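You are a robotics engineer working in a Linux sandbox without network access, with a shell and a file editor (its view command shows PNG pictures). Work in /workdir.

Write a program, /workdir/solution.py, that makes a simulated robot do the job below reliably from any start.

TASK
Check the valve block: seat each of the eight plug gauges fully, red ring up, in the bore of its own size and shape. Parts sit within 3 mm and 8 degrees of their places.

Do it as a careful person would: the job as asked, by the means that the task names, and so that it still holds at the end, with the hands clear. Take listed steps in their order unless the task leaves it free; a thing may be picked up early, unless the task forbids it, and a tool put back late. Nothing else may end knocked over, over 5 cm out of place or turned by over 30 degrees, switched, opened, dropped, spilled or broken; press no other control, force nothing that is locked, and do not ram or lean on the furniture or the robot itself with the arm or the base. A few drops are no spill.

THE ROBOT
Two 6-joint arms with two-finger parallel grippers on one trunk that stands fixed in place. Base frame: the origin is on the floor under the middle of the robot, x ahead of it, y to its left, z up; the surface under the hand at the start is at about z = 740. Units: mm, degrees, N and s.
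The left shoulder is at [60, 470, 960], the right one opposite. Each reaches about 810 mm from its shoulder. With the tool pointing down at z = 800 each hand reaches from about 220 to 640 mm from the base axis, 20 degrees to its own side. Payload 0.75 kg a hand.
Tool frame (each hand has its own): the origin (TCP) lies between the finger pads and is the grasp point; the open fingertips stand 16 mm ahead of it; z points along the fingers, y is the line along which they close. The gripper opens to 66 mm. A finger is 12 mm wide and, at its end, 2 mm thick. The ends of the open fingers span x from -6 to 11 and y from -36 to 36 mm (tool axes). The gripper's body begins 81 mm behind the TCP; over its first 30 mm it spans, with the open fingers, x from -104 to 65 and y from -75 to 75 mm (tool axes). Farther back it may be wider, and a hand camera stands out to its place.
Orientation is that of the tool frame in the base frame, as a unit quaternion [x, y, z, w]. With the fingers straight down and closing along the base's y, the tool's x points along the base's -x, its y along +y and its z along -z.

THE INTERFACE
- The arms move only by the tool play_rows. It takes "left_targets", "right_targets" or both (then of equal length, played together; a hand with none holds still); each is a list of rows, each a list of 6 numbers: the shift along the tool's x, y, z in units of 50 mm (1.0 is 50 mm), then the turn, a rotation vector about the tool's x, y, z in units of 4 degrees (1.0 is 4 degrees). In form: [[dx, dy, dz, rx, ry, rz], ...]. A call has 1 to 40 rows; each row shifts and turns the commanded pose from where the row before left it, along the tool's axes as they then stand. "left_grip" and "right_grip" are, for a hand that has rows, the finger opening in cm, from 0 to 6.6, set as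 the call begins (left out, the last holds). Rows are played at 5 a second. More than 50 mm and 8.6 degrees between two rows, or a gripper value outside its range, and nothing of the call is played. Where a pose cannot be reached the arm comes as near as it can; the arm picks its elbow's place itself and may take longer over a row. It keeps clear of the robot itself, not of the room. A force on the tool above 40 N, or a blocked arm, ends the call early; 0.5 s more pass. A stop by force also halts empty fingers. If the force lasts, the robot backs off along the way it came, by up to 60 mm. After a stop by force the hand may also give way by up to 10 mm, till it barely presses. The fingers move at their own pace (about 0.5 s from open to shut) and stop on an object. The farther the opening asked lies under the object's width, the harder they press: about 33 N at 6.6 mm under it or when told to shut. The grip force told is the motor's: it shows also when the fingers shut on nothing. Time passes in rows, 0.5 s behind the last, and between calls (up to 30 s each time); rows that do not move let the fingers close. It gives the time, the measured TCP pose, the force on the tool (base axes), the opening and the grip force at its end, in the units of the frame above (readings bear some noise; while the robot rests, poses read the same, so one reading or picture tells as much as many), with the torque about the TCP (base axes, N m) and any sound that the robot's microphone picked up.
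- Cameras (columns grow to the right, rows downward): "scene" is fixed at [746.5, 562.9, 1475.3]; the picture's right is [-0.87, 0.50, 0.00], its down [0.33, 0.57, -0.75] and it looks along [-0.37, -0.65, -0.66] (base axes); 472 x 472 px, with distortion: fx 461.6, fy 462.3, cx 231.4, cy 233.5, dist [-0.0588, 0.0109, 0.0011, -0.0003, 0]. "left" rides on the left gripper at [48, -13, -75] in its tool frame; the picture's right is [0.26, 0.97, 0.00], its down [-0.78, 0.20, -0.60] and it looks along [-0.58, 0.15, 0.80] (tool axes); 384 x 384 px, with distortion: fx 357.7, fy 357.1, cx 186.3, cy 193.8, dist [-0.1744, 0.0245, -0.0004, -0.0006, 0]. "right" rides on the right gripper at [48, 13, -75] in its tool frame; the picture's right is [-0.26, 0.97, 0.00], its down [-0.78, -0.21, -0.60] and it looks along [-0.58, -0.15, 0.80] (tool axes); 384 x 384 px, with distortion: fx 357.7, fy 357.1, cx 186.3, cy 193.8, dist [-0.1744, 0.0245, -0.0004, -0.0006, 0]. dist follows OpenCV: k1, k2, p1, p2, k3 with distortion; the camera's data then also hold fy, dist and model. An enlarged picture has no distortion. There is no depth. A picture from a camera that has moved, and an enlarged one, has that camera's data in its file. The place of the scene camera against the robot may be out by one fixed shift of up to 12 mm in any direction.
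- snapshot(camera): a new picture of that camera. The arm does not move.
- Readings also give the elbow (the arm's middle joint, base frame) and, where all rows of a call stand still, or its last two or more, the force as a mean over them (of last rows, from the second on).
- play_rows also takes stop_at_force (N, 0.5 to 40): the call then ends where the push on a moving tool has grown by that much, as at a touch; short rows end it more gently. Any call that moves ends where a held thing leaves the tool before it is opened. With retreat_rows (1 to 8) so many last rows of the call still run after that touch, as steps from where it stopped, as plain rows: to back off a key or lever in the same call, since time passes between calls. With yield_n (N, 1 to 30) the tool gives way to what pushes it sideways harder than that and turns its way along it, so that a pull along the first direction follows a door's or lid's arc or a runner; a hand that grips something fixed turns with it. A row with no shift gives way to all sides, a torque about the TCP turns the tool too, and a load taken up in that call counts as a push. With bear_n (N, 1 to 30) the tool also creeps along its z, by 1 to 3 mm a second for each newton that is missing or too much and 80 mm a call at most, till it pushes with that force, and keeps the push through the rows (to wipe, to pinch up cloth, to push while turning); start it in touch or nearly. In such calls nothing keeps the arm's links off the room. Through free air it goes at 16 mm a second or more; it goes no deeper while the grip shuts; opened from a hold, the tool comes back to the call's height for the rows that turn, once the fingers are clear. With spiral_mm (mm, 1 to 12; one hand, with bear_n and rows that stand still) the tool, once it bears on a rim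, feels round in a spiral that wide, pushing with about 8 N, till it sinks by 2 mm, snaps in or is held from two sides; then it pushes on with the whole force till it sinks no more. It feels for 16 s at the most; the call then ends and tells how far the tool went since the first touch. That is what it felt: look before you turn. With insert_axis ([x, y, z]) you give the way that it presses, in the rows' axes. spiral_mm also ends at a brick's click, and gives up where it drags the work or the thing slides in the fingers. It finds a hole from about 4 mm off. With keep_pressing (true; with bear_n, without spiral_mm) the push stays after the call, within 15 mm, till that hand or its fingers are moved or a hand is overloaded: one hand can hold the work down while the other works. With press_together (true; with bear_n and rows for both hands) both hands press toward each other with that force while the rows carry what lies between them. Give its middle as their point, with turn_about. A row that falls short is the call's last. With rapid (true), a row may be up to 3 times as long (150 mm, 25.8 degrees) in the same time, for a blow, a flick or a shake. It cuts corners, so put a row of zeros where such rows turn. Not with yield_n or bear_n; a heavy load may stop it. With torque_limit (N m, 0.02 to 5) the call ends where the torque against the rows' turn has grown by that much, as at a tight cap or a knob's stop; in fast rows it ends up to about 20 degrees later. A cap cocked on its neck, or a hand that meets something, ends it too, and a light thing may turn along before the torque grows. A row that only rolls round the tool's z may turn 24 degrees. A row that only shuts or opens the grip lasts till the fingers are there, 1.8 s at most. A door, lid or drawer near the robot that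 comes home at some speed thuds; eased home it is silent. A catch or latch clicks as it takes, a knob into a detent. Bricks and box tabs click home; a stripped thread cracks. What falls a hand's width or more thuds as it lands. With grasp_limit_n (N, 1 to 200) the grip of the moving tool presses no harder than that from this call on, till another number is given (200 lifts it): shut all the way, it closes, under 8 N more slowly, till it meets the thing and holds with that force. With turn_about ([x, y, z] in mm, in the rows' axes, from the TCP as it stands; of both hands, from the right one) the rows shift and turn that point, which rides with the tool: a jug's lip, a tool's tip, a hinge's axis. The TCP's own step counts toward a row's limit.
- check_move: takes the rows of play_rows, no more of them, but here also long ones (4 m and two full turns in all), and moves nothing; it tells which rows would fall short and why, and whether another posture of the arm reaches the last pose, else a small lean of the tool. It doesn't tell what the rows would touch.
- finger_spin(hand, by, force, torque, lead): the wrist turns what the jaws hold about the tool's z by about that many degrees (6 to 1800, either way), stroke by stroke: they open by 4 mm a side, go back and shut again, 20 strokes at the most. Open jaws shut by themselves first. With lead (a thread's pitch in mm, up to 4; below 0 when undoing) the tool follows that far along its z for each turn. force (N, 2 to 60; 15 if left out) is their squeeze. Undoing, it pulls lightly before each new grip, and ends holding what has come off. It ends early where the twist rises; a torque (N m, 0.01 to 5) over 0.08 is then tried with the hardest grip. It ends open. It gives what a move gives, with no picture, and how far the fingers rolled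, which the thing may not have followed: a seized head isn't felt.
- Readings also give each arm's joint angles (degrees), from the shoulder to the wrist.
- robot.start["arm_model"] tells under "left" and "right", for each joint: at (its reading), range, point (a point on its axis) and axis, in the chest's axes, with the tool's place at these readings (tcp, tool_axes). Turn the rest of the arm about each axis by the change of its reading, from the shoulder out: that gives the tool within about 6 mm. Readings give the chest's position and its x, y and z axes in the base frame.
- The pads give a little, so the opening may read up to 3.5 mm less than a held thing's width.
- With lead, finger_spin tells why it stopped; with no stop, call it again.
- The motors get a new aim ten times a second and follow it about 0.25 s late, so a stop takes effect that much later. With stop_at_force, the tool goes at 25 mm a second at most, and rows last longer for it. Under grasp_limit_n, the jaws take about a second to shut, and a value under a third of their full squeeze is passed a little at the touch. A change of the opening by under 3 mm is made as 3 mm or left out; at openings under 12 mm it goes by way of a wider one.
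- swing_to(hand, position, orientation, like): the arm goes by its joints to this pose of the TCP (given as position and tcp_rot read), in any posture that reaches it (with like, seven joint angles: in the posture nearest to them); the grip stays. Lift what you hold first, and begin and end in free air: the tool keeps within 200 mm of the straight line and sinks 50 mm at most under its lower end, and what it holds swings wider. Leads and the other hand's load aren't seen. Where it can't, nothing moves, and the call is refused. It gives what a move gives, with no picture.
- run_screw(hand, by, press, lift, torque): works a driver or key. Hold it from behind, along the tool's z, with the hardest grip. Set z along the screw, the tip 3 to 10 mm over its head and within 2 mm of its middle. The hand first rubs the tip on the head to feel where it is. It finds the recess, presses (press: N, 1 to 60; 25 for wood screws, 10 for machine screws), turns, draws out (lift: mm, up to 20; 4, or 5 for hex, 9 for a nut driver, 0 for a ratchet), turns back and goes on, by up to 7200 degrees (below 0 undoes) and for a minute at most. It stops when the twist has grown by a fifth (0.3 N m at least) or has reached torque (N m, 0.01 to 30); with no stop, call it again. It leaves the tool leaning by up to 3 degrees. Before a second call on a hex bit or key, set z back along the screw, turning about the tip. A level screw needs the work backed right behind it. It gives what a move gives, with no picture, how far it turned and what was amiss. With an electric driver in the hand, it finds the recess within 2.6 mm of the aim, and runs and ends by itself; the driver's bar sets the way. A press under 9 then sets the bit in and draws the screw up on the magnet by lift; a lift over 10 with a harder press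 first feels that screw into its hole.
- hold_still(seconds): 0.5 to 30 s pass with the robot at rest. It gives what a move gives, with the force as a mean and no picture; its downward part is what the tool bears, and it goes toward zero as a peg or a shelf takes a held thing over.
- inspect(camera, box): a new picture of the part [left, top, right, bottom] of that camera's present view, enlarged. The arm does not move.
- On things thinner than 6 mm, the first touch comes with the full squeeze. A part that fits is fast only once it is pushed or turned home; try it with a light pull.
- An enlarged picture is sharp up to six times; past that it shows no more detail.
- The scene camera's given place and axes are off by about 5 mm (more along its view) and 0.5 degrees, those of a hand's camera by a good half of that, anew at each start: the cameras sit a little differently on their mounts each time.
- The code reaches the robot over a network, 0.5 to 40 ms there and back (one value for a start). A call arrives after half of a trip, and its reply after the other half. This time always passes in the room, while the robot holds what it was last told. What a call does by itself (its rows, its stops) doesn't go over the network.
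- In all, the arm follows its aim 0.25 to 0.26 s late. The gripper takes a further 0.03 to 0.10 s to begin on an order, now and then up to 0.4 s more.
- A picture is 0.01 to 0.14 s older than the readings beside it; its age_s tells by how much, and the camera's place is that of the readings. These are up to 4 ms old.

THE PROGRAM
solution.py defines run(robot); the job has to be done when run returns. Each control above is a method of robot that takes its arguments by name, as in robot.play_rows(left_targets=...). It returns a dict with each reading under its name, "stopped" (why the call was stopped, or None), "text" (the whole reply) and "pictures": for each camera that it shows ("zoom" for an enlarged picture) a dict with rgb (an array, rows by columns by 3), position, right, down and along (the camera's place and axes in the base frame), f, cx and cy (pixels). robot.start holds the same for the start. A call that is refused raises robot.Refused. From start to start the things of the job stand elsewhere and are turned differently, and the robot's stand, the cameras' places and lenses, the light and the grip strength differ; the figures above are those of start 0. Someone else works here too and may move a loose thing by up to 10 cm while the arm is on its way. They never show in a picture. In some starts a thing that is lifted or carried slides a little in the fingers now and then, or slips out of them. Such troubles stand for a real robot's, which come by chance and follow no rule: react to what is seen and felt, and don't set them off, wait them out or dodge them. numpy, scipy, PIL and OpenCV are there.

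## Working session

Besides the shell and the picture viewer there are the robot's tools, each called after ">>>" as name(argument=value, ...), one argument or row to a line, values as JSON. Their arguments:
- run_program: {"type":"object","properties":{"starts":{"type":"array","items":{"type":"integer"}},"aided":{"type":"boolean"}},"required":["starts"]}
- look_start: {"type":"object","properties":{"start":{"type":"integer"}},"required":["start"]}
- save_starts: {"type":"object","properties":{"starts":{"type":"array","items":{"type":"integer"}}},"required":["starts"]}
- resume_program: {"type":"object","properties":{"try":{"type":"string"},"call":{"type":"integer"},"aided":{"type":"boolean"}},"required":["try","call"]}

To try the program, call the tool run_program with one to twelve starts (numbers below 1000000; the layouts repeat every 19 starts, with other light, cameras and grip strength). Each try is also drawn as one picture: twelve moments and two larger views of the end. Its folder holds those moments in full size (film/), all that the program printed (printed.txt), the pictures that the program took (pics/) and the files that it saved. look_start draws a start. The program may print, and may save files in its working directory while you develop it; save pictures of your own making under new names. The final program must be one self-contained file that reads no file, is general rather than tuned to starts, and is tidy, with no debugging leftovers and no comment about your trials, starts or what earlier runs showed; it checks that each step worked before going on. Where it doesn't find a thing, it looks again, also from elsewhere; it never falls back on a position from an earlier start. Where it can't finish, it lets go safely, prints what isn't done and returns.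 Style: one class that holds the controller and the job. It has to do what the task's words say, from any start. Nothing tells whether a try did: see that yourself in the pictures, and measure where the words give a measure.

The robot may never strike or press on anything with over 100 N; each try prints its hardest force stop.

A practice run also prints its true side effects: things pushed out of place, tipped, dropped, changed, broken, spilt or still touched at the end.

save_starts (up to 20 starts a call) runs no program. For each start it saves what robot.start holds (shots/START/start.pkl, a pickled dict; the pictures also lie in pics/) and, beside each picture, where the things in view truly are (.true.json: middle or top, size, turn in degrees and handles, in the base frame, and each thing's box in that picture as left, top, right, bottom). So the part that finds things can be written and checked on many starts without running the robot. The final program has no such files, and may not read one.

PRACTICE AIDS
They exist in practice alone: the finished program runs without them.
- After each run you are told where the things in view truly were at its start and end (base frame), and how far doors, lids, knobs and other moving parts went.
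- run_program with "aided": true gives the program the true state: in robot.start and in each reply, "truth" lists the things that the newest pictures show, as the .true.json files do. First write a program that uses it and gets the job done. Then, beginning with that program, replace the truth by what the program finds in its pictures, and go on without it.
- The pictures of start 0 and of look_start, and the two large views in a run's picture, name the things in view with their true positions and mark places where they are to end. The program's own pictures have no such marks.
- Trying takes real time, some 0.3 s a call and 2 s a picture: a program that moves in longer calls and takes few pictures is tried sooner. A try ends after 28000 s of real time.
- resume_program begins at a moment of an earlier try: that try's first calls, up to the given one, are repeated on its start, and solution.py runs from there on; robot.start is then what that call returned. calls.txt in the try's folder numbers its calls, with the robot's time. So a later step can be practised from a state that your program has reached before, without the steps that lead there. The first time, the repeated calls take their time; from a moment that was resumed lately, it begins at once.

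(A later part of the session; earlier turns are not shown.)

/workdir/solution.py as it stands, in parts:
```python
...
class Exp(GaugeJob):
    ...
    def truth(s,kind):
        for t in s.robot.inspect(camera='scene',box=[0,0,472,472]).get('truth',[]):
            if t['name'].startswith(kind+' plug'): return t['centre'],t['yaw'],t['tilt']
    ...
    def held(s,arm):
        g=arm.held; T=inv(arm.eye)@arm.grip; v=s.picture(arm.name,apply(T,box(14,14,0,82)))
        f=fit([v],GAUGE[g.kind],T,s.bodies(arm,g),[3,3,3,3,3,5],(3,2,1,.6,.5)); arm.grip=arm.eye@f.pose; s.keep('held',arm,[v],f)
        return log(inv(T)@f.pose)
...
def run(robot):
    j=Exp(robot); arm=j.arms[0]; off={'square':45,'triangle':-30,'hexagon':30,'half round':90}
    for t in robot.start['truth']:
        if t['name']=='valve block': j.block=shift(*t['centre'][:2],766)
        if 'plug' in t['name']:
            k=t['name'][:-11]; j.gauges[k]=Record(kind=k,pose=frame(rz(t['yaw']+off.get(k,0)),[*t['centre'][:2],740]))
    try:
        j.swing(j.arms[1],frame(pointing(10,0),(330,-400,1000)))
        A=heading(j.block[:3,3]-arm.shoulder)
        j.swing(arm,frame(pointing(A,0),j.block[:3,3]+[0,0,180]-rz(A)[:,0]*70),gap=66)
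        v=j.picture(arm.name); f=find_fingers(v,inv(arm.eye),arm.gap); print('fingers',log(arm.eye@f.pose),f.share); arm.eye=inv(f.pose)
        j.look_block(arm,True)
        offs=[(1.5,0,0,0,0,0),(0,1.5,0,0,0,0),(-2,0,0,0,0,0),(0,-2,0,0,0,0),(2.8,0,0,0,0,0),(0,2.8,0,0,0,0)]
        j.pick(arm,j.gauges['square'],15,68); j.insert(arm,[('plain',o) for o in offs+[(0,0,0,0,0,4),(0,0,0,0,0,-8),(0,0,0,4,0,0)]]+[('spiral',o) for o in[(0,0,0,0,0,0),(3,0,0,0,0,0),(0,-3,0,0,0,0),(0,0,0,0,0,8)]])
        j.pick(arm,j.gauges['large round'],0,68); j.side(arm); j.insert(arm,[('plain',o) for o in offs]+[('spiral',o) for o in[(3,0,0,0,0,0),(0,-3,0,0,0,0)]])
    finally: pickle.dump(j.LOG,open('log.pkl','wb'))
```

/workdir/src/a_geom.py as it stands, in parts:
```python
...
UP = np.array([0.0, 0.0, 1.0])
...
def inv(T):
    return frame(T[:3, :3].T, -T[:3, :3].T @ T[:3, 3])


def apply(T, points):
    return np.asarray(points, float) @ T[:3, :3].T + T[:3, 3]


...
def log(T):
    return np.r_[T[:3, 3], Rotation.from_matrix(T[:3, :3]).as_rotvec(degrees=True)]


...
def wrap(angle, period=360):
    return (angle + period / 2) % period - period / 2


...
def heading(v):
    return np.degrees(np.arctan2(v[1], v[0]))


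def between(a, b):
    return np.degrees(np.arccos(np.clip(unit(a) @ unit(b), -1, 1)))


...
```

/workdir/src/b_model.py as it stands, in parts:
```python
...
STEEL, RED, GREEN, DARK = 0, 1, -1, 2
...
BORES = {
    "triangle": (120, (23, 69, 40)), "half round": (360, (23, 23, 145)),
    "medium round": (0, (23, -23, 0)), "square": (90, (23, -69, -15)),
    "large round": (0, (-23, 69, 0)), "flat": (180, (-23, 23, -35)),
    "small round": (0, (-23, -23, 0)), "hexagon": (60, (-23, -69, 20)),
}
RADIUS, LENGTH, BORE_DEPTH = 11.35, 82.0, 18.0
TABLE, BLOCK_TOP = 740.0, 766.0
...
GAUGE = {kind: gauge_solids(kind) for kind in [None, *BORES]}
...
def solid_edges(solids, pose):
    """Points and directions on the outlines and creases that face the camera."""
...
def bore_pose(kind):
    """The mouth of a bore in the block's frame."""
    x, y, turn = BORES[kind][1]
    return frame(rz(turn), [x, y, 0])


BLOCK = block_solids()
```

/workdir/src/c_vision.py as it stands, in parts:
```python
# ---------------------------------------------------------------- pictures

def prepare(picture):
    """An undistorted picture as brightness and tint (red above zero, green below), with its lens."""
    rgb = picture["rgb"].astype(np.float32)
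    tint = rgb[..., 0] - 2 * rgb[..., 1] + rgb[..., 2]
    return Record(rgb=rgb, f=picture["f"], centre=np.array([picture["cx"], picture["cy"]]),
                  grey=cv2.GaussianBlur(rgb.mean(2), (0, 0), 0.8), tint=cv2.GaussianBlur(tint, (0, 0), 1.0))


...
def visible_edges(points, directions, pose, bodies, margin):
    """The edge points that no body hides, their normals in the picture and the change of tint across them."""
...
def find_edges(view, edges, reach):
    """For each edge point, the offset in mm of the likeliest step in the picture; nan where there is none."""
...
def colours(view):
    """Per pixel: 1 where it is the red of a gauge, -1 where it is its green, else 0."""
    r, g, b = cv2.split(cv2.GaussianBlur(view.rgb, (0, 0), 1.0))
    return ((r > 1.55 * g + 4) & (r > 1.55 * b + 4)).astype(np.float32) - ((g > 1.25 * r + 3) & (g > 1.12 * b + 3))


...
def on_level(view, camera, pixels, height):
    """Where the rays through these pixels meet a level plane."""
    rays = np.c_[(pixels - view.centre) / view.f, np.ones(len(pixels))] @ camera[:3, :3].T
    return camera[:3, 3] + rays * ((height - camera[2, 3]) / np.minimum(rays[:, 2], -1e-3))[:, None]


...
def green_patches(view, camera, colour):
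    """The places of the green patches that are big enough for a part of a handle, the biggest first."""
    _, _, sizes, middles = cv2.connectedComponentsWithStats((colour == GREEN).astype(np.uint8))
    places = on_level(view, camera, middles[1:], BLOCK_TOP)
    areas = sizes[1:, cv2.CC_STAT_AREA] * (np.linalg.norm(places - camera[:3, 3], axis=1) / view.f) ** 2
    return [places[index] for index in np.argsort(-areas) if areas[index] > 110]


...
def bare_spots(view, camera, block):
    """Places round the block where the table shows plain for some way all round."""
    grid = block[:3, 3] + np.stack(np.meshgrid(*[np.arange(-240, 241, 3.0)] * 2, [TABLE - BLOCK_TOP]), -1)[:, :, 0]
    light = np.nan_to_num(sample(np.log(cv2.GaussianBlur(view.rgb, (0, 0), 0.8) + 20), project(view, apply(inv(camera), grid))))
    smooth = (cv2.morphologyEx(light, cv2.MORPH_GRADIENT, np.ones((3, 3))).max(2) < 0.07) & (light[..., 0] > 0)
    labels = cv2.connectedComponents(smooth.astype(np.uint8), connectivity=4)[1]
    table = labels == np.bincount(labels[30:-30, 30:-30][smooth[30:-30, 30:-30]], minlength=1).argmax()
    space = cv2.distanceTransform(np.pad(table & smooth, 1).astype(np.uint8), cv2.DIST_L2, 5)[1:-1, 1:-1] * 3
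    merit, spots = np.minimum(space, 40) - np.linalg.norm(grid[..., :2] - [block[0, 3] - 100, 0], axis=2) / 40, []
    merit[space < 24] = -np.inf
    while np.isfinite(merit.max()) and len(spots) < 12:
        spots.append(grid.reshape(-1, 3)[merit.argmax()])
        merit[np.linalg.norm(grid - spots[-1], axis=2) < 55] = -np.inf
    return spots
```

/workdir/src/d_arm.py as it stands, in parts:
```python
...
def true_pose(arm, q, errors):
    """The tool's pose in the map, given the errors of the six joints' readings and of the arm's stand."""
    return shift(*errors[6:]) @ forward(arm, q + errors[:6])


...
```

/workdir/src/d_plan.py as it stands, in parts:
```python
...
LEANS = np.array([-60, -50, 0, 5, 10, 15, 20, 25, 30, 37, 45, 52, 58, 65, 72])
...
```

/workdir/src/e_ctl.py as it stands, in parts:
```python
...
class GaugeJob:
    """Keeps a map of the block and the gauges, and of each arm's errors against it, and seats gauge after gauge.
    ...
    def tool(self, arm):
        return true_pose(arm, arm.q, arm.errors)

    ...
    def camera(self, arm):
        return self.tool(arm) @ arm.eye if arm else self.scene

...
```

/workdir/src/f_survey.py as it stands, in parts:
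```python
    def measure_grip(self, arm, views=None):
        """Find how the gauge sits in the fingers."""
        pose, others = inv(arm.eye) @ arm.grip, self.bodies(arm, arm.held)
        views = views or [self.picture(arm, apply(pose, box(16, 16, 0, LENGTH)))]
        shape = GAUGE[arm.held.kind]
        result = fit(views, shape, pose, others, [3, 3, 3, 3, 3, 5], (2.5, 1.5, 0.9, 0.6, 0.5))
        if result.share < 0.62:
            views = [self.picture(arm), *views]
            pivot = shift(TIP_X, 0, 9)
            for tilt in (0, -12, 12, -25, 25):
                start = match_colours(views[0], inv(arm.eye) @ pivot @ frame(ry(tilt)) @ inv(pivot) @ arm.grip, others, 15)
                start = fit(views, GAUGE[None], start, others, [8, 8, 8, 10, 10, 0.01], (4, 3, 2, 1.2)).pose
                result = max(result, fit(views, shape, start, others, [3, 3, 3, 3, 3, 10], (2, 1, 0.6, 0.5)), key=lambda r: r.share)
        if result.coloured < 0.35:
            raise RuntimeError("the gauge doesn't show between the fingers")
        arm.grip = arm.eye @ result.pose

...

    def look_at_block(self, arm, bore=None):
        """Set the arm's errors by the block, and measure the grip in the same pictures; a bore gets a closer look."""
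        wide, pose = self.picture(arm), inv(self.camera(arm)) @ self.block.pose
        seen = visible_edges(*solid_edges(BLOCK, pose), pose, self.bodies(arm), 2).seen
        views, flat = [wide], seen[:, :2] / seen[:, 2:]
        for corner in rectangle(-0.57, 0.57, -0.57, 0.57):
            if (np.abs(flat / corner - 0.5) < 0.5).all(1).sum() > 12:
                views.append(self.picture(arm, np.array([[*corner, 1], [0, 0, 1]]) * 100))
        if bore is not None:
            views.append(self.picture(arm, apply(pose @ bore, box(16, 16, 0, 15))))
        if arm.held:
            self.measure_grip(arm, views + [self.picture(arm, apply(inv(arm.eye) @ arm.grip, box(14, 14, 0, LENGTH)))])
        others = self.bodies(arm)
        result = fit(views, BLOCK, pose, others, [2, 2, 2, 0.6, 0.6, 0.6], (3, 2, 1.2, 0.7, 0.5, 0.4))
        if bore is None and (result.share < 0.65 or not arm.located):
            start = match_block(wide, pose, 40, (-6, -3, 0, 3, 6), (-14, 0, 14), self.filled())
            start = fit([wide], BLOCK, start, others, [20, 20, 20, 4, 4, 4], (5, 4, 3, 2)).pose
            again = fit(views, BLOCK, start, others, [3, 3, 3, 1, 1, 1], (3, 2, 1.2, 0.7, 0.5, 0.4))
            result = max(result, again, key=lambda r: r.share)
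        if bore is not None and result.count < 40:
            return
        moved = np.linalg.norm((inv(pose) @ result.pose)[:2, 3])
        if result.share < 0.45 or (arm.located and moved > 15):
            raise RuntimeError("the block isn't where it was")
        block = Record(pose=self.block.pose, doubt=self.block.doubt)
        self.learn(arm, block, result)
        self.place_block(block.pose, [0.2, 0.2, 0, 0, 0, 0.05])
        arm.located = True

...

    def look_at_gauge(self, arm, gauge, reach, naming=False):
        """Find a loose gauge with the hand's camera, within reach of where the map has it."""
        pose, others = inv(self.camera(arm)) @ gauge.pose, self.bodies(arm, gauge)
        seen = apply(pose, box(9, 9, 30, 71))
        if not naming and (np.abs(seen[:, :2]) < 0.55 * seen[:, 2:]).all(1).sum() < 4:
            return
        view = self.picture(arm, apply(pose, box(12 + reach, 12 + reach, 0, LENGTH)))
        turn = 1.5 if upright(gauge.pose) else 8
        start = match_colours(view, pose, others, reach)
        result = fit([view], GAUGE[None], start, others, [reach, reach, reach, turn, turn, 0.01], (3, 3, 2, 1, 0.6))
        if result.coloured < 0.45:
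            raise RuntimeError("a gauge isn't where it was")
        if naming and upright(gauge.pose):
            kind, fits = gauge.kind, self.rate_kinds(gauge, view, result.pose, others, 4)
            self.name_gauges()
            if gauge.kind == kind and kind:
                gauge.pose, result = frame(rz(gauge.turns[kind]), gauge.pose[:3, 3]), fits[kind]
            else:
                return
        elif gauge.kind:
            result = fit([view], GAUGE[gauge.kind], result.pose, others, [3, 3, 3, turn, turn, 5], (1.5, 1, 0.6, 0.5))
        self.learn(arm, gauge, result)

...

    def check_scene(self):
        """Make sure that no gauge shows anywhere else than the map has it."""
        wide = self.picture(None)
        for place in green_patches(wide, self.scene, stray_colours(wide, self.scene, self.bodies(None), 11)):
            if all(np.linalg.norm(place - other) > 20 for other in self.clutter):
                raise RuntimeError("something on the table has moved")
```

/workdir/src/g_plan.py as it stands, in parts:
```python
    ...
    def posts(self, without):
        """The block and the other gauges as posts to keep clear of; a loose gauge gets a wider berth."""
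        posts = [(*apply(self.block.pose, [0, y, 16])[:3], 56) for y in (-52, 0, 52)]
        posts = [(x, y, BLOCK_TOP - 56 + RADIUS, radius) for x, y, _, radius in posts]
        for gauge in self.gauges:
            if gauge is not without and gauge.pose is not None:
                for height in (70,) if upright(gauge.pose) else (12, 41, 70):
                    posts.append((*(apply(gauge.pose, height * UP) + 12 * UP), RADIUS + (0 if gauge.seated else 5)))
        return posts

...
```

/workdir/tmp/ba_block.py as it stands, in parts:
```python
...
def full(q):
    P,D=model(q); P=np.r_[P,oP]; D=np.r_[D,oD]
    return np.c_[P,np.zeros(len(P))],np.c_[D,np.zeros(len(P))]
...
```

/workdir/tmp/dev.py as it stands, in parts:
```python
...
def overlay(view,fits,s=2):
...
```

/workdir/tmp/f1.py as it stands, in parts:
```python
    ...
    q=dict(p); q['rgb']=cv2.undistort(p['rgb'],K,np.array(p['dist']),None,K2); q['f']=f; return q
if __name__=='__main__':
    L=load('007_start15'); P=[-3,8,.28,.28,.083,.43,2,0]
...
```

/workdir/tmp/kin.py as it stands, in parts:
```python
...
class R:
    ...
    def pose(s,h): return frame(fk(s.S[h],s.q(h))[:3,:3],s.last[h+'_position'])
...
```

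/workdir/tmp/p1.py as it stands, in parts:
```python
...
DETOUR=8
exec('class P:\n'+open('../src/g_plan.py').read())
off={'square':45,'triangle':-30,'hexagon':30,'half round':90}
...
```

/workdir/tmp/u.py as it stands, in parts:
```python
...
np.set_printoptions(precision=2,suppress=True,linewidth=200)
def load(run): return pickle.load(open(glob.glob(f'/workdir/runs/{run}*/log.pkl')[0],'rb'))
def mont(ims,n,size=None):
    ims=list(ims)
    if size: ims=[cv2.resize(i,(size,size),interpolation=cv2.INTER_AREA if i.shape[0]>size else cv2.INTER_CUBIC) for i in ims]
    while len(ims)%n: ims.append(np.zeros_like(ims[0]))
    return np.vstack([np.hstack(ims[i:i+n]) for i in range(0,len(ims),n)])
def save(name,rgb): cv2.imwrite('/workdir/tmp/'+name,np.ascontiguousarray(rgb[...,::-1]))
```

View /workdir/tmp/z.png

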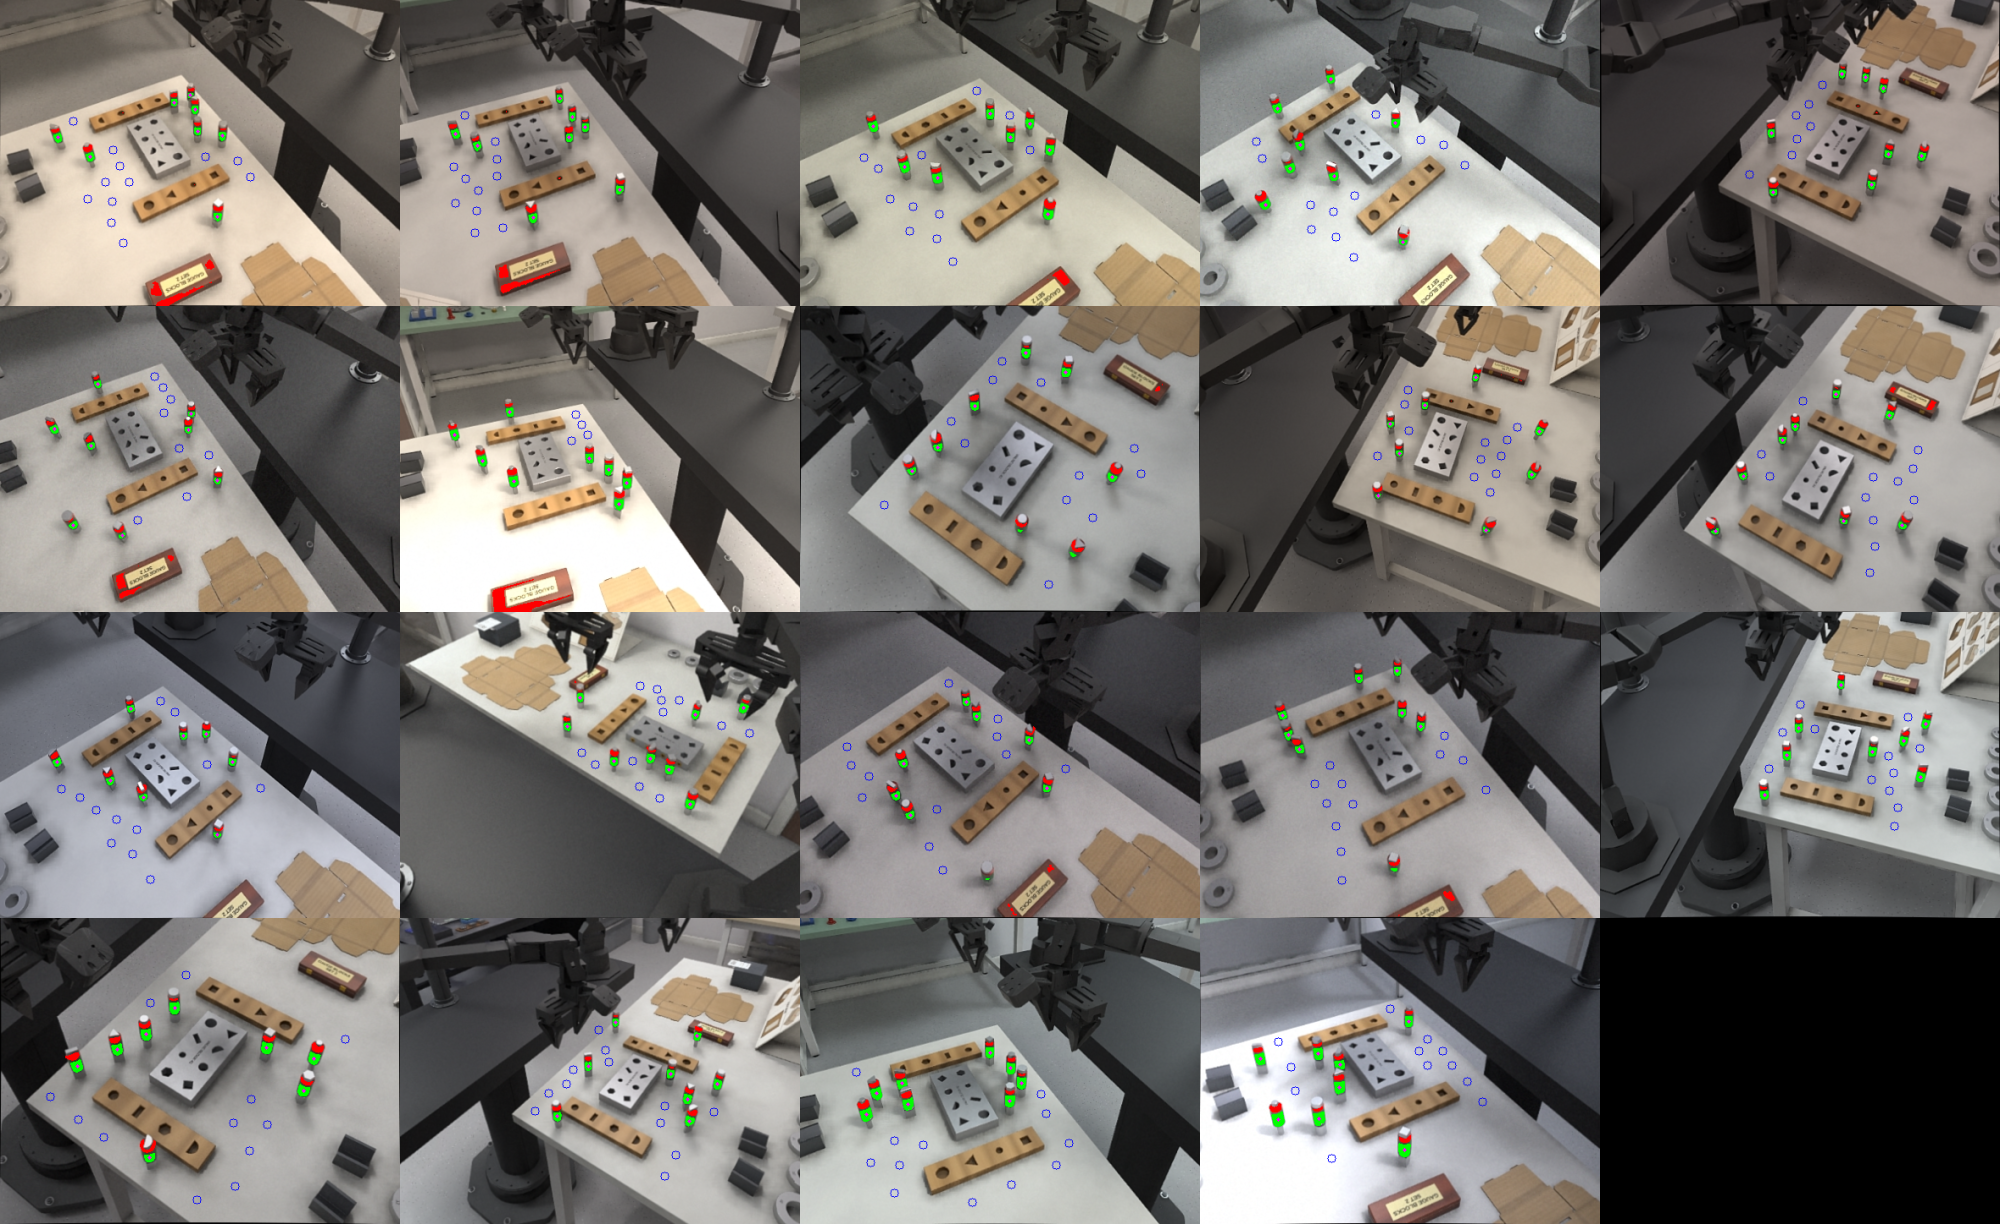

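```bash
cd /workdir && python3 - <<'E'
p='src/c_vision.py'; s=open(p).read()
s=s.replace("((g > 1.25 * r + 3) & (g > 1.12 * b + 3))","((g > 1.2 * r + 3) & (g > 1.1 * b + 3))")
s=s.replace('''    """The places of the green patches that are big enough for a part of a handle, the biggest first."""
    _, _, sizes, middles = cv2.connectedComponentsWithStats((colour == GREEN).astype(np.uint8))
    places = on_level(view, camera, middles[1:], BLOCK_TOP)
    areas = sizes[1:, cv2.CC_STAT_AREA] * (np.linalg.norm(places - camera[:3, 3], axis=1) / view.f) ** 2
    return [places[index] for index in np.argsort(-areas) if areas[index] > 110]
''','''    """The places of the coloured patches that have some green and are big enough for a part of a gauge, the biggest first."""
    count, labels, _, middles = cv2.connectedComponentsWithStats(cv2.dilate((colour != 0).astype(np.uint8), np.ones((3, 3))))
    places = on_level(view, camera, middles[1:], BLOCK_TOP)
    pixel = (np.linalg.norm(places - camera[:3, 3], axis=1) / view.f) ** 2
    green, red = (np.bincount(labels[colour == paint], minlength=count)[1:] * pixel for paint in (GREEN, RED))
    return [places[index] for index in np.argsort(-green) if green[index] > 25 and green[index] + red[index] > 110]
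''')
s=s.replace(".max(2) < 0.07)",".max(2) < 0.09)")
open(p,'w').write(s)
p='src/g_plan.py'; s=open(p).read()
s=s.replace('''        posts = [(*apply(self.block.pose, [0, y, 16])[:3], 56) for y in (-52, 0, 52)]
        posts = [(x, y, BLOCK_TOP - 56 + RADIUS, radius) for x, y, _, radius in posts]
''','''        posts = [(*apply(self.block.pose, [0, y, RADIUS - 56]), 56) for y in (-52, 0, 52)]
''')
open(p,'w').write(s)
E
cat > tmp/tail.py <<'E'


# ===== DEV =====
import pickle, sys, time, traceback
np.set_printoptions(precision=1,suppress=True,linewidth=220)
LOG=[]; J=[None]; OFF={'square':45,'triangle':-30,'hexagon':30,'half round':90}; NP=[0,0]; OUT=[]
def say(*a): OUT.append(' '.join(str(x) for x in a))
_fit=fit
def fit(views,shape,pose,others,spread,reaches):
    r=_fit(views,shape,pose,others,spread,reaches); who=sys._getframe(1).f_code.co_name
    name='block' if shape is BLOCK else next((str(k) for k in GAUGE if GAUGE[k] is shape),'fingers')
    if reaches[-1]<1.3 and name!='fingers':
        e=visible_edges(*solid_edges(shape,r.pose),r.pose,others+[(b,r.pose) for b in shape],1.25)
        res=np.full(len(e.points),np.nan)
        if len(e.points):
            for v in sorted(views,key=lambda v:v.f):
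                o,w=find_edges(v,e,.5); res[w]=o[w]
        for v in views:
            if not hasattr(v,'jpg'): v.jpg=dict(jpg=cv2.imencode('.jpg',v.rgb.astype(np.uint8),[1,93])[1].tobytes(),f=v.f,cx=v.centre[0],cy=v.centre[1])
        LOG.append((who,name,[v.jpg for v in views],pose,r.pose,e.points.astype(np.float32),res.astype(np.float32),r.share,r.coloured,[(a.name,a.gap,a.eye,a.grip if a.held else None,a.q,a.errors) for a in J[0].arms]))
    if reaches[-1]<1.3: say('    #%d'%(len(LOG)-1),who,name,'n%d s%.2f c%.2f'%(r.count,r.share,r.coloured),log(inv(pose)@r.pose))
    return r
class Spy:
    def __init__(s,robot): s.r=robot; s.start=robot.start; s.Refused=robot.Refused; s.truth={}; s.see(robot.start)
    def see(s,reply):
        for t in reply.get('truth',[]) or []:
            if 'plug' in t['name'] or 'valve' in t['name']: s.truth[t['name'].replace(' plug gauge','')]=t
        return reply
    def inspect(s,**k): NP[0]+=1; return s.see(s.r.inspect(**k))
    def __getattr__(s,n):
        def f(**k): NP[1]+=1; return getattr(s.r,n)(**k)
        return f
def wrapm(name,before=None,after=None):
    m=getattr(GaugeJob,name)
    def w(s,*a,**k):
        if before: before(s,*a,**k)
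        try: r=m(s,*a,**k)
        except RuntimeError as e:
            if not hasattr(e,'told'): e.told=1; say('!!',name,e)
            raise
        if after: after(s,r,*a,**k)
        return r
    setattr(GaugeJob,name,w)
def gl(s):
    T=s.robot.truth; d=np.array(T['valve block']['centre'][:2])-s.block.pose[:2,3] if T and s.block else 0
    for g in s.gauges:
        if g.seated or g.pose is None: continue
        c=apply(g.pose,[0,0,41]); x=''
        if T:
            k,t=min(((k,t) for k,t in T.items() if k in BORES),key=lambda kt:np.linalg.norm(np.array(kt[1]['centre'])-c-[*d,0]))
            x='truth %s %s yaw %.0f tilt %s'%('ok' if k==g.kind else 'WRONG '+k,c+[*d,0]-t['centre'],wrap(heading(g.pose[:3,0])-t['yaw']-OFF.get(k,0),BORES[k][0] or 1e-9),t['tilt'])
        v=np.sort(g.votes); say('  G',g.kind,c,'tilt %.0f'%between(g.pose[:3,2],UP),'margin %.2f'%(v[-1]-v[-2]),x)
TARGET=[None]
def pl(s,r,arm,path,gap=None):
    x=''
    if arm.held and TARGET[0]:
        t=log(inv(TARGET[0]())@s.tool(arm)@arm.grip)
        if t[2]<30 and np.hypot(*t[:2])<20: x='tip %s'%t
    e=log(inv(true_pose(arm,path[-1],arm.errors))@s.tool(arm)); big=np.linalg.norm(e[:3])>5 or np.linalg.norm(e[3:])>2
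    if x or big or gap==0: say('    play',NP[0]+NP[1],len(path),x,'OFF %s q %s'%(e,arm.q) if big else '','gap %s'%arm.gap if gap==0 else '')
def tt(s): return 't=%.0f c=%d'%(s.reading['t'],NP[0]+NP[1])
wrapm('play',after=pl)
wrapm('survey',lambda s:say('SURVEY',tt(s)),lambda s,r:(say('  block',s.block.pose[:3,3],'%.1f'%heading(s.block.pose[:3,0]),'spots',len(s.spots),'clutter',s.clutter),gl(s)))
wrapm('pick',lambda s,arm,g,hand,ix:(TARGET.__setitem__(0,None),say('PICK',g.kind,arm.name,'lean',LEANS[ix[1]],'az %.0f'%wrap(heading((g.pose@hand)[:3,1])-90-heading(g.pose[:3,3]-arm.shoulder)),g.pose[:3,3],tt(s))))
wrapm('seat',lambda s,arm,turn:(TARGET.__setitem__(0,lambda k=arm.held.kind:s.block.pose@bore_pose(k)@turn),say('SEAT',arm.held.kind,tt(s))),lambda s,r,arm,turn:say('  ->','HELD STILL' if arm.held else 'released'))
wrapm('stand',lambda s,arm,pose:(TARGET.__setitem__(0,lambda:pose),say('STAND',arm.held.kind,pose[:3,3],tt(s))))
for n in('look_at_block','look_at_gauge','check_scene','deliver','measure_grip'): wrapm(n)
def run(robot):
    j=J[0]=GaugeJob(Spy(robot)); t0=time.process_time()
    try: j.run()
    except Exception: say(traceback.format_exc()); print(traceback.format_exc()[-700:])
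    finally:
        say('END',tt(j),'pictures',NP[0],'cpu %.0f'%(time.process_time()-t0)); print(OUT[-1]); open('trace.txt','w').write('\n'.join(OUT)+'\n'); pickle.dump(LOG,open('log.pkl','wb'))
E
cat > tmp/mk.sh <<'E'
#!/bin/bash
cd /workdir/src; cat a_geom.py b_model.py c_vision.py d_arm.py d_plan.py e_ctl.py f_survey.py g_plan.py h_job.py > ../solution.py
if [ "$1" != final ]; then cat ../tmp/tail.py >> ../solution.py; fi
if [ -n "$2" ]; then cat ../tmp/$2 >> ../solution.py; fi
cd ..; python3 -c "import ast;ast.parse(open('solution.py').read())"; wc -l solution.py
E
cat > tmp/show.py <<'E'
from dev import *
def lg(run): return pickle.load(open(glob.glob(f'/workdir/runs/{run}*/log.pkl')[0],'rb'))
def vw(j): return prepare(dict(rgb=cv2.imdecode(np.frombuffer(j['jpg'],np.uint8),1),f=j['f'],cx=j['cx'],cy=j['cy']))
def ov(e,k=0,s=2):
    v=vw(e[2][k]); v.rgb=255*(v.rgb/255)**.8; im=overlay(v,[Record(pose=e[4],edges=Record(points=e[5]),res=e[6])],s)
    return cv2.putText(im,'%s %s %.2f'%(e[0],e[1],e[7]),(5,25),0,.9,(255,255,0),2)
if __name__=='__main__':
    ims=[]
    for a in sys.argv[1:]:
        if '_' in a: L=lg(a); continue
        i,k=(a+':0').split(':')[:2]; ims.append(ov(L[int(i)],int(k)))
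    save('z.png',mont(ims,3 if len(ims)>4 else 2,500 if len(ims)>4 else 640))
E
chmod +x tmp/mk.sh; tmp/mk.sh; python3 -m pyflakes solution.py 2>/dev/null | head
```

```text
1302 solution.py
```

>>> run_program(
  starts=[15],
  aided=true,
)

```text
start 15: the program ran to its end; ended at 949 s after 1245 calls; force stops 0; side effects: none; picture: runs/018_start15/film.png
truly, at the start (base frame, mm): square plug gauge middle [545.0, 162.0, 781.0], turned -93.0 degrees; small round plug gauge middle [625.0, 190.0, 781.0], turned 82.0 degrees; triangle plug gauge middle [325.0, 2.0, 781.0], turned -72.0 degrees; large round plug gauge middle [350.0, 141.0, 781.0], turned -178.0 degrees; medium round plug gauge middle [347.0, 58.0, 781.0], turned -31.0 degrees; flat plug gauge middle [291.0, -67.0, 781.0], turned -121.0 degrees; hexagon plug gauge middle [640.0, 120.0, 781.0], turned 100.0 degrees; half round plug gauge middle [500.0, -122.0, 781.0], turned -66.0 degrees; gauge holder middle [458.0, 243.0, 748.0], turned -90.0 degrees; gauge holder middle [458.0, -67.0, 748.0], turned -90.0 degrees; brown mailer right inner wall middle [390.0, 470.0, 741.0], turned to 0.0 degrees (shut 90.0, open 0.0); valve block middle [448.0, 88.0, 753.0], turned -90.0 degrees; brown mailer right wall top middle [390.0, 497.0, 741.0], turned to 0.0 degrees (shut 90.0, open 0.0); gauge block case middle [553.0, 428.0, 752.0], turned -4.0 degrees; brown mailer right outer wall middle [390.0, 525.0, 741.0], turned to -0.0 degrees (shut 90.0, open 0.0); brown mailer right front ear middle [314.0, 531.0, 741.0], turned to -0.0 degrees (shut 90.0, open 0.0)
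truly, at the end (base frame, mm): square plug gauge middle [471.0, 19.0, 789.0], turned -150.0 degrees; small round plug gauge middle [425.0, 65.0, 789.0], turned 57.0 degrees; triangle plug gauge middle [471.0, 157.0, 789.0], turned -50.0 degrees; large round plug gauge middle [425.0, 157.0, 789.0], turned -166.0 degrees; medium round plug gauge middle [471.0, 65.0, 789.0], turned -15.0 degrees; flat plug gauge middle [425.0, 111.0, 789.0], turned 145.0 degrees; hexagon plug gauge middle [425.0, 19.0, 789.0], turned 110.0 degrees; half round plug gauge middle [471.0, 111.0, 789.0], turned 55.0 degrees; brown mailer right front ear middle [314.0, 531.0, 741.0], turned to -0.0 degrees (shut 90.0, open 0.0); brown mailer front wall middle [313.0, 638.0, 741.0], turned to 0.0 degrees (shut 90.0, open 0.0); brown mailer right outer wall middle [390.0, 525.0, 741.0], turned to -0.0 degrees (shut 90.0, open 0.0); brown mailer right wall top middle [390.0, 497.0, 741.0], turned to 0.0 degrees (shut 90.0, open 0.0); brown mailer middle [390.0, 638.0, 741.0], turned -90.0 degrees; brown mailer right inner wall middle [390.0, 470.0, 741.0], turned to 0.0 degrees (shut 90.0, open 0.0); brown mailer right back ear middle [465.0, 531.0, 741.0], turned to 0.0 degrees (shut 90.0, open 0.0); brown mailer back wall middle [467.0, 638.0, 741.0], turned to -0.0 degrees (shut 90.0, open 0.0)
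truly, parts that move: brown mailer right inner wall turns from 90 (shut) to 0 (open) degrees: 0 at the start, 0 to 0 on the way, 0 at the end; brown mailer right wall top turns from 90 (shut) to 0 (open) degrees: 0 at the start, 0 to 0 on the way, 0 at the end; brown mailer right outer wall turns from 90 (shut) to 0 (open) degrees: -0 at the start, -0 to -0 on the way, -0 at the end; brown mailer right front ear turns from 90 (shut) to 0 (open) degrees: -0 at the start, -0 to -0 on the way, -0 at the end; brown mailer front wall turns from 90 (shut) to 0 (open) degrees: 0 at the start, 0 to 0 on the way, 0 at the end; brown mailer right back ear turns from 90 (shut) to 0 (open) degrees: 0 at the start, 0 to 0 on the way, 0 at the end; brown mailer left front ear turns from 90 (shut) to 0 (open) degrees: -0 at the start, -0 to -0 on the way, -0 at the end; brown mailer back wall turns from 90 (shut) to 0 (open) degrees: -0 at the start, -0 to -0 on the way, -0 at the end
All eight gauges are seated.
END t=949 c=1245 pictures 589 cpu 53
```

```bash
cd /workdir; wc -l src/*; grep -v '^    ' runs/018_start15/trace.txt; sed -n 48,135p runs/018_start15/trace.txt | cut -c1-130
```

```text
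   68 src/a_geom.py
  145 src/b_model.py
  261 src/c_vision.py
   59 src/d_arm.py
   87 src/d_plan.py
  174 src/e_ctl.py
  217 src/f_survey.py
   62 src/g_plan.py
  156 src/h_job.py
 1229 total
SURVEY t=0 c=0
  block [443.5  97.8 766. ] -0.0 spots 12 clutter []
  G large round [345.6 150.6 781. ] tilt 0 margin 0.82 truth ok [ 0.1 -0.2  0. ] yaw -0 tilt 0
  G small round [621.2 199.9 781. ] tilt 0 margin 1.05 truth ok [0.7 0.1 0. ] yaw 0 tilt 0
  G flat [286.3 -57.1 781. ] tilt 0 margin 0.71 truth ok [-0.2  0.1  0. ] yaw -0 tilt 0
  G triangle [320.3  11.6 781. ] tilt 0 margin 0.81 truth ok [-0.2 -0.2  0. ] yaw 0 tilt 0
  G square [540.4 171.3 781. ] tilt 0 margin 0.76 truth ok [-0.1 -0.5  0. ] yaw 1 tilt 0
  G medium round [342.   67.6 781. ] tilt 0 margin 0.62 truth ok [-0.5 -0.2  0. ] yaw 0 tilt 0
  G hexagon [636.3 130.1 781. ] tilt 0 margin 0.81 truth ok [0.8 0.3 0. ] yaw 0 tilt 0
  G half round [ 495.2 -112.4  781. ] tilt 0 margin 0.81 truth ok [-0.2 -0.2  0. ] yaw 1 tilt 0
PICK square left lean 20 az 39 [540.4 171.3 740. ] t=7 c=20
SEAT square t=30 c=38
  -> HELD STILL
SEAT square t=114 c=159
  -> released
PICK medium round left lean 20 az -1 [342.   67.6 740. ] t=154 c=212
SEAT medium round t=170 c=225
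  -> HELD STILL
SEAT medium round t=240 c=336
  -> released
PICK hexagon left lean 30 az -9 [636.3 130.1 740. ] t=266 c=372
SEAT hexagon t=281 c=385
  -> HELD STILL
SEAT hexagon t=357 c=493
  -> HELD STILL
STAND hexagon [540.2 171.3 740. ] t=422 c=591
PICK flat left lean 20 az 21 [286.3 -57.1 740. ] t=447 c=621
SEAT flat t=464 c=636
  -> released
PICK hexagon left lean 20 az -8 [541.2 168.7 740. ] t=517 c=707
SEAT hexagon t=534 c=720
  -> released
PICK triangle left lean 10 az -1 [320.3  11.6 740. ] t=564 c=759
SEAT triangle t=576 c=770
  -> released
PICK large round left lean 10 az 2 [345.6 150.6 740. ] t=613 c=822
SEAT large round t=627 c=835
  -> released
PICK small round left lean 25 az -2 [621.2 199.9 740. ] t=679 c=911
SEAT small round t=694 c=924
  -> HELD STILL
SEAT small round t=756 c=1024
  -> HELD STILL
STAND small round [341.3  68.  740. ] t=819 c=1128
PICK small round left lean 10 az 2 [341.   66.1 740. ] t=834 c=1143
SEAT small round t=846 c=1154
  -> released
PICK half round right lean 25 az 0 [ 495.2 -112.4  740. ] t=860 c=1175
STAND half round [341.   66.8 740. ] t=885 c=1194
PICK half round left lean 5 az -90 [341.8  68.  740. ] t=902 c=1209
SEAT half round t=926 c=1223
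  -> released
END t=949 c=1245 pictures 589 cpu 53
    #34 look_at_block block n686 s0.69 c0.00 [ 0.1  0.2  0.3  0.1 -0.1  0.1]
    #35 look_at_gauge None n113 s0.78 c0.78 [ 1.3 -1.2 -0.6  0.   0.1 -0. ]
    #36 rate_kinds square n249 s0.75 c0.79 [-0.7  0.3  1.1 -0.3 -0.3  3.1]
    #37 rate_kinds medium round n225 s0.55 c0.72 [-0.1 -0.1  0.3 -0.2 -0.2 -1. ]
    #38 rate_kinds hexagon n263 s0.52 c0.71 [-0.   0.   0.  -0.  -0.   1.4]
    #39 look_at_gauge None n88 s0.72 c0.72 [-0.3  0.8  0.6  0.4 -0.2 -0. ]
    #40 look_at_gauge square n174 s0.86 c0.85 [-0.3  0.1  0.1  0.   0.2  0. ]
    #41 look_at_gauge None n110 s0.79 c0.79 [ 0.8 -0.2  0.1  0.2 -0.1 -0. ]
    #42 look_at_gauge square n233 s0.82 c0.85 [-0.2 -0.1  0.4 -0.2 -0.1  0.1]
    play 35 5   gap 22.2
    play 36 9  OFF [ 5.   3.1  9.  -1.   0.9 -0.2] q [-36.5  37.3  65.8  13.1  64.2 -53.7] 
    #43 measure_grip square n217 s0.86 c0.89 [ 0.4  0.6 -0.  -0.6  0.3  0.1]
SEAT square t=30 c=38
    play 39 14  OFF [-3.5 -0.5 -4.9 -0.  -1.1  0.9] q [-34.8  -1.9 113.4 -11.8  42.5  17.8] 
    #44 measure_grip square n223 s0.75 c0.79 [-0.1  0.1  0.   0.1  0.  -0.3]
    #45 look_at_block block n495 s0.61 c0.00 [ 0.4  0.6 -0.8  0.   0.   0.3]
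    #46 look_at_block block n495 s0.61 c0.00 [ 0.2 -0.1  0.1 -0.2 -0.2  0. ]
    play 44 12  OFF [ 3.6  2.5  4.3 -0.5  0.6 -0. ] q [-47.1  41.1  58.1  -1.7  60.7  -1.4] 
    #47 measure_grip square n216 s0.89 c0.87 [-0.   0.   0.1 -0.  -0.1  0.2]
    play 46 3 tip [ 2.9 -2.2 26.6 -0.3 -0.3  0.3]  
    play 47 4 tip [ 0.  -0.1  8.2 -0.1 -0.3 -0.1]  
    #48 measure_grip square n218 s0.83 c0.84 [-0.   0.1 -0.1  0.1  0.1  0. ]
    #49 look_at_block block n55 s0.75 c0.00 [ 0.8 -0.5  1.2 -0.1 -0.1 -0. ]
    play 53 2 tip [-1.8  0.4  0.5  0.4  0.6 -0.3]  
    play 54 1 tip [-0.3  0.4 -1.6  0.1 -0.  -0.3]  
    play 55 1 tip [-1.8  2.1  0.7  0.5  0.5 -0.1]  
    play 56 1 tip [ 1.9 -1.3  3.8 -0.4 -0.3  0.2]  
    play 57 1 tip [-1.2  1.1  2.9  0.2  0.2  0.1]  
    play 58 1 tip [ 1.9 -1.   4.3 -0.3 -0.5 -0.1]  
    play 59 6 tip [ 1.9 -1.5  0.1 -0.3 -0.6 -0.2] OFF [-3.9 -0.2 -6.1 -0.  -0.7  0.2] q [-47.1  45.5  64.3  -2.3  48.6  -0.8] 
    #50 measure_grip square n215 s0.86 c0.87 [ 0.1 -0.1 -0.1 -0.  -0.  -0.1]
    play 61 2 tip [-3.1  1.8  0.6  0.4  0.7  0.2] OFF [ 5.  -0.2  6.1  0.   0.8 -0.2] q [-47.1  45.5  63.9  -2.3  50.6  -1.3] 
    #51 measure_grip square n218 s0.89 c0.87 [ 0.   0.1  0.1  0.  -0.1 -0.1]
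    #52 look_at_block block n47 s0.85 c0.00 [ 0.   0.   0.1 -0.   0.   0. ]
    play 67 2 tip [ 0.7 -0.9  3.9 -0.1 -0.   0.2]  
    play 68 1 tip [ 3.4 -1.5  4.4 -0.2 -0.7 -0.2]  
    play 69 1 tip [-1.3  1.3  2.9  0.4  0.3 -0.1]  
    play 70 1 tip [ 0.7 -1.6  3.8 -0.4 -0.2  0.1]  
    play 71 1 tip [-0.1  1.2  2.8  0.2  0.   0.2]  
    play 72 1 tip [ 0.2 -1.2  3.4 -0.3 -0.1  0.3]  
    play 73 6 tip [ 2.  -2.3 -0.1 -0.6 -0.6 -0.2] OFF [-4.1 -0.5 -5.8  0.2 -0.9  0.1] q [-47.1  45.6  64.3  -2.6  48.4  -0.8] 
    #53 measure_grip square n215 s0.84 c0.85 [ 0.  -0.  -0.1  0.   0.   0.1]
    play 75 2 tip [-4.5  2.5  0.2  0.6  1.  -0.2] OFF [ 6.1 -0.5  6.1  0.1  1.1  0.1] q [-47.1  45.5  63.9  -2.5  50.9  -0.8] 
    #54 measure_grip square n218 s0.85 c0.86 [ 0.   0.1  0.1  0.  -0.1 -0.1]
    #55 look_at_block block n42 s0.80 c0.00 [-0.   0.4  0.1  0.  -0.  -0.1]
    play 81 2 tip [ 0.9 -0.6  3.8 -0.2 -0.   0.3]  
    play 82 1 tip [ 2.9 -0.2  4.4 -0.  -0.5  0. ]  
    play 83 1 tip [-0.3 -0.8  2.1 -0.2 -0.  -0.2]  
    play 84 1 tip [-0.9  3.3  2.   0.7  0.2 -0.3]  
    play 85 1 tip [ 0.9 -1.8  4.1 -0.4 -0.1  0.2]  
    play 86 1 tip [ 0.8  0.8  3.   0.2 -0.2 -0.1]  
    play 87 6 tip [ 3.6 -2.1  0.2 -0.4 -0.8 -0.2] OFF [-5.3  0.3 -5.8 -0.  -0.9  0.2] q [-47.1  45.7  63.9  -2.4  48.6  -0.9] 
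    #56 measure_grip square n215 s0.85 c0.86 [ 0.1 -0.  -0.1  0.   0.   0.1]
    play 89 2 tip [-3.9  1.1  0.2  0.3  0.9 -0. ] OFF [ 5.2 -1.1  6.4  0.2  0.9 -0. ] q [-47.1  45.5  63.9  -2.7  50.7  -0.8] 
    #57 measure_grip square n219 s0.84 c0.88 [ 0.1 -0.   0.1 -0.1 -0.2 -0.1]
    #58 look_at_block block n38 s0.77 c0.00 [ 0.1 -0.1  0.1  0.1 -0.1 -0.2]
    play 94 2 tip [ 0.8 -1.3  3.3 -0.2 -0.3 -0.2]  
    play 95 1 tip [ 1.4 -1.6  6.1 -0.2  0.1  0.2]  
    play 96 1 tip [ 4.  -0.6  4.4 -0.2 -0.3  0.1]  
    play 97 1 tip [1.2 2.  0.3 0.2 0.1 0.2]  
    play 98 1 tip [-0.4  1.3  0.6  0.1  0.4  0.1]  
    play 99 1 tip [ 3.4  0.1  2.3 -0.  -0.4 -0.1]  
    play 100 5 tip [ 4.4 -2.9  0.1 -0.5 -0.7 -0.2] OFF [-5.2 -0.5 -5.7  0.1 -0.9  0.1] q [-47.   46.2  63.1  -2.7  49.3  -0.7] 
    #59 measure_grip square n215 s0.85 c0.89 [ 0.1 -0.  -0.1  0.   0.  -0. ]
    play 102 2 tip [-2.4  1.8 -0.7  0.3  0.7 -0.2] OFF [4.9 0.2 7.5 0.2 0.7 0.1] q [-47.   45.8  63.5  -2.7  50.8  -0.7] 
    #60 measure_grip square n223 s0.85 c0.85 [ 1.6 -1.   0.2 -1.  -1.6 -0.4]
    #61 look_at_block block n60 s0.76 c0.00 [ 0.2 -0.1 -0.  -0.1  0.   0.1]
    play 108 2 tip [-3.9  2.7  2.6  0.4  0.5 -0.1]  
    play 109 1 tip [ 0.6  0.   3.   0.1 -0.1 -0.1]  
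    play 110 1 tip [ 0.1  0.   1.  -0.3  0.1 -0. ]  
    play 111 1 tip [-1.1  3.8  0.4  0.5  0.1  0.2]  
    play 112 1 tip [-3.4  2.   1.2  0.2  0.6 -0.4]  
    play 113 1 tip [ 1.2  2.6  3.   0.2 -0.3  0.1]  
    play 114 6 tip [ 3.1  0.1  0.2 -0.4 -0.7  0.2] OFF [-4.4  0.6 -6.2 -0.1 -0.8 -0.2] q [-46.9  46.9  61.2  -2.3  52.4  -1.7] 
    #62 measure_grip square n223 s0.87 c0.87 [ 1.2 -0.6 -0.1 -0.6 -1.1 -0.1]
    play 116 2 tip [-4.8  2.4  1.2  0.5  1.1 -0.1] OFF [ 5.6 -0.5  5.5  0.3  1.2  0.1] q [-47.   47.9  58.4  -2.8  57.3  -1.3] 
    #63 measure_grip square n220 s0.91 c0.89 [ 1.4 -0.7  0.2 -0.7 -1.4 -0.1]
    #64 look_at_block block n53 s0.73 c0.50 [ 0.1  0.  -0.  -0.1  0.1  0.1]
    play 122 2 tip [-1.2  1.   3.1  0.2 -0.2 -0.3]  
    play 123 1 tip [-0.2  0.   2.4  0.1 -0.3 -0.3]  
    play 124 1 tip [-2.  -0.9  3.3 -0.1  0.3  0.1]  
    play 125 1 tip [-0.5 -1.4  0.  -0.3 -0.2  0.1]  
    play 126 1 tip [-3.5  1.4  1.2  0.3  0.5  0.1]  
    play 127 1 tip [-0.9 -0.2  2.2  0.  -0.   0.1]  
    play 128 5 tip [ 1.3 -1.7 -4.  -0.7 -0.7  0.2]  
    #65 measure_grip square n222 s0.87 c0.89 [-1.6  1.4  0.   1.3  1.6  0.2]
    play 130 3 tip [-2.1  0.7  1.9  0.3  0.8 -0.1] OFF [ 2.8 -0.3  5.6  0.2  0.9  0. ] q [-46.8  48.   58.4  -3.3  56.6  -0.9] 
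    #66 measure_grip square n220 s0.88 c0.88 [ 1.3 -0.8  0.1 -0.8 -1.3 -0.4]
```

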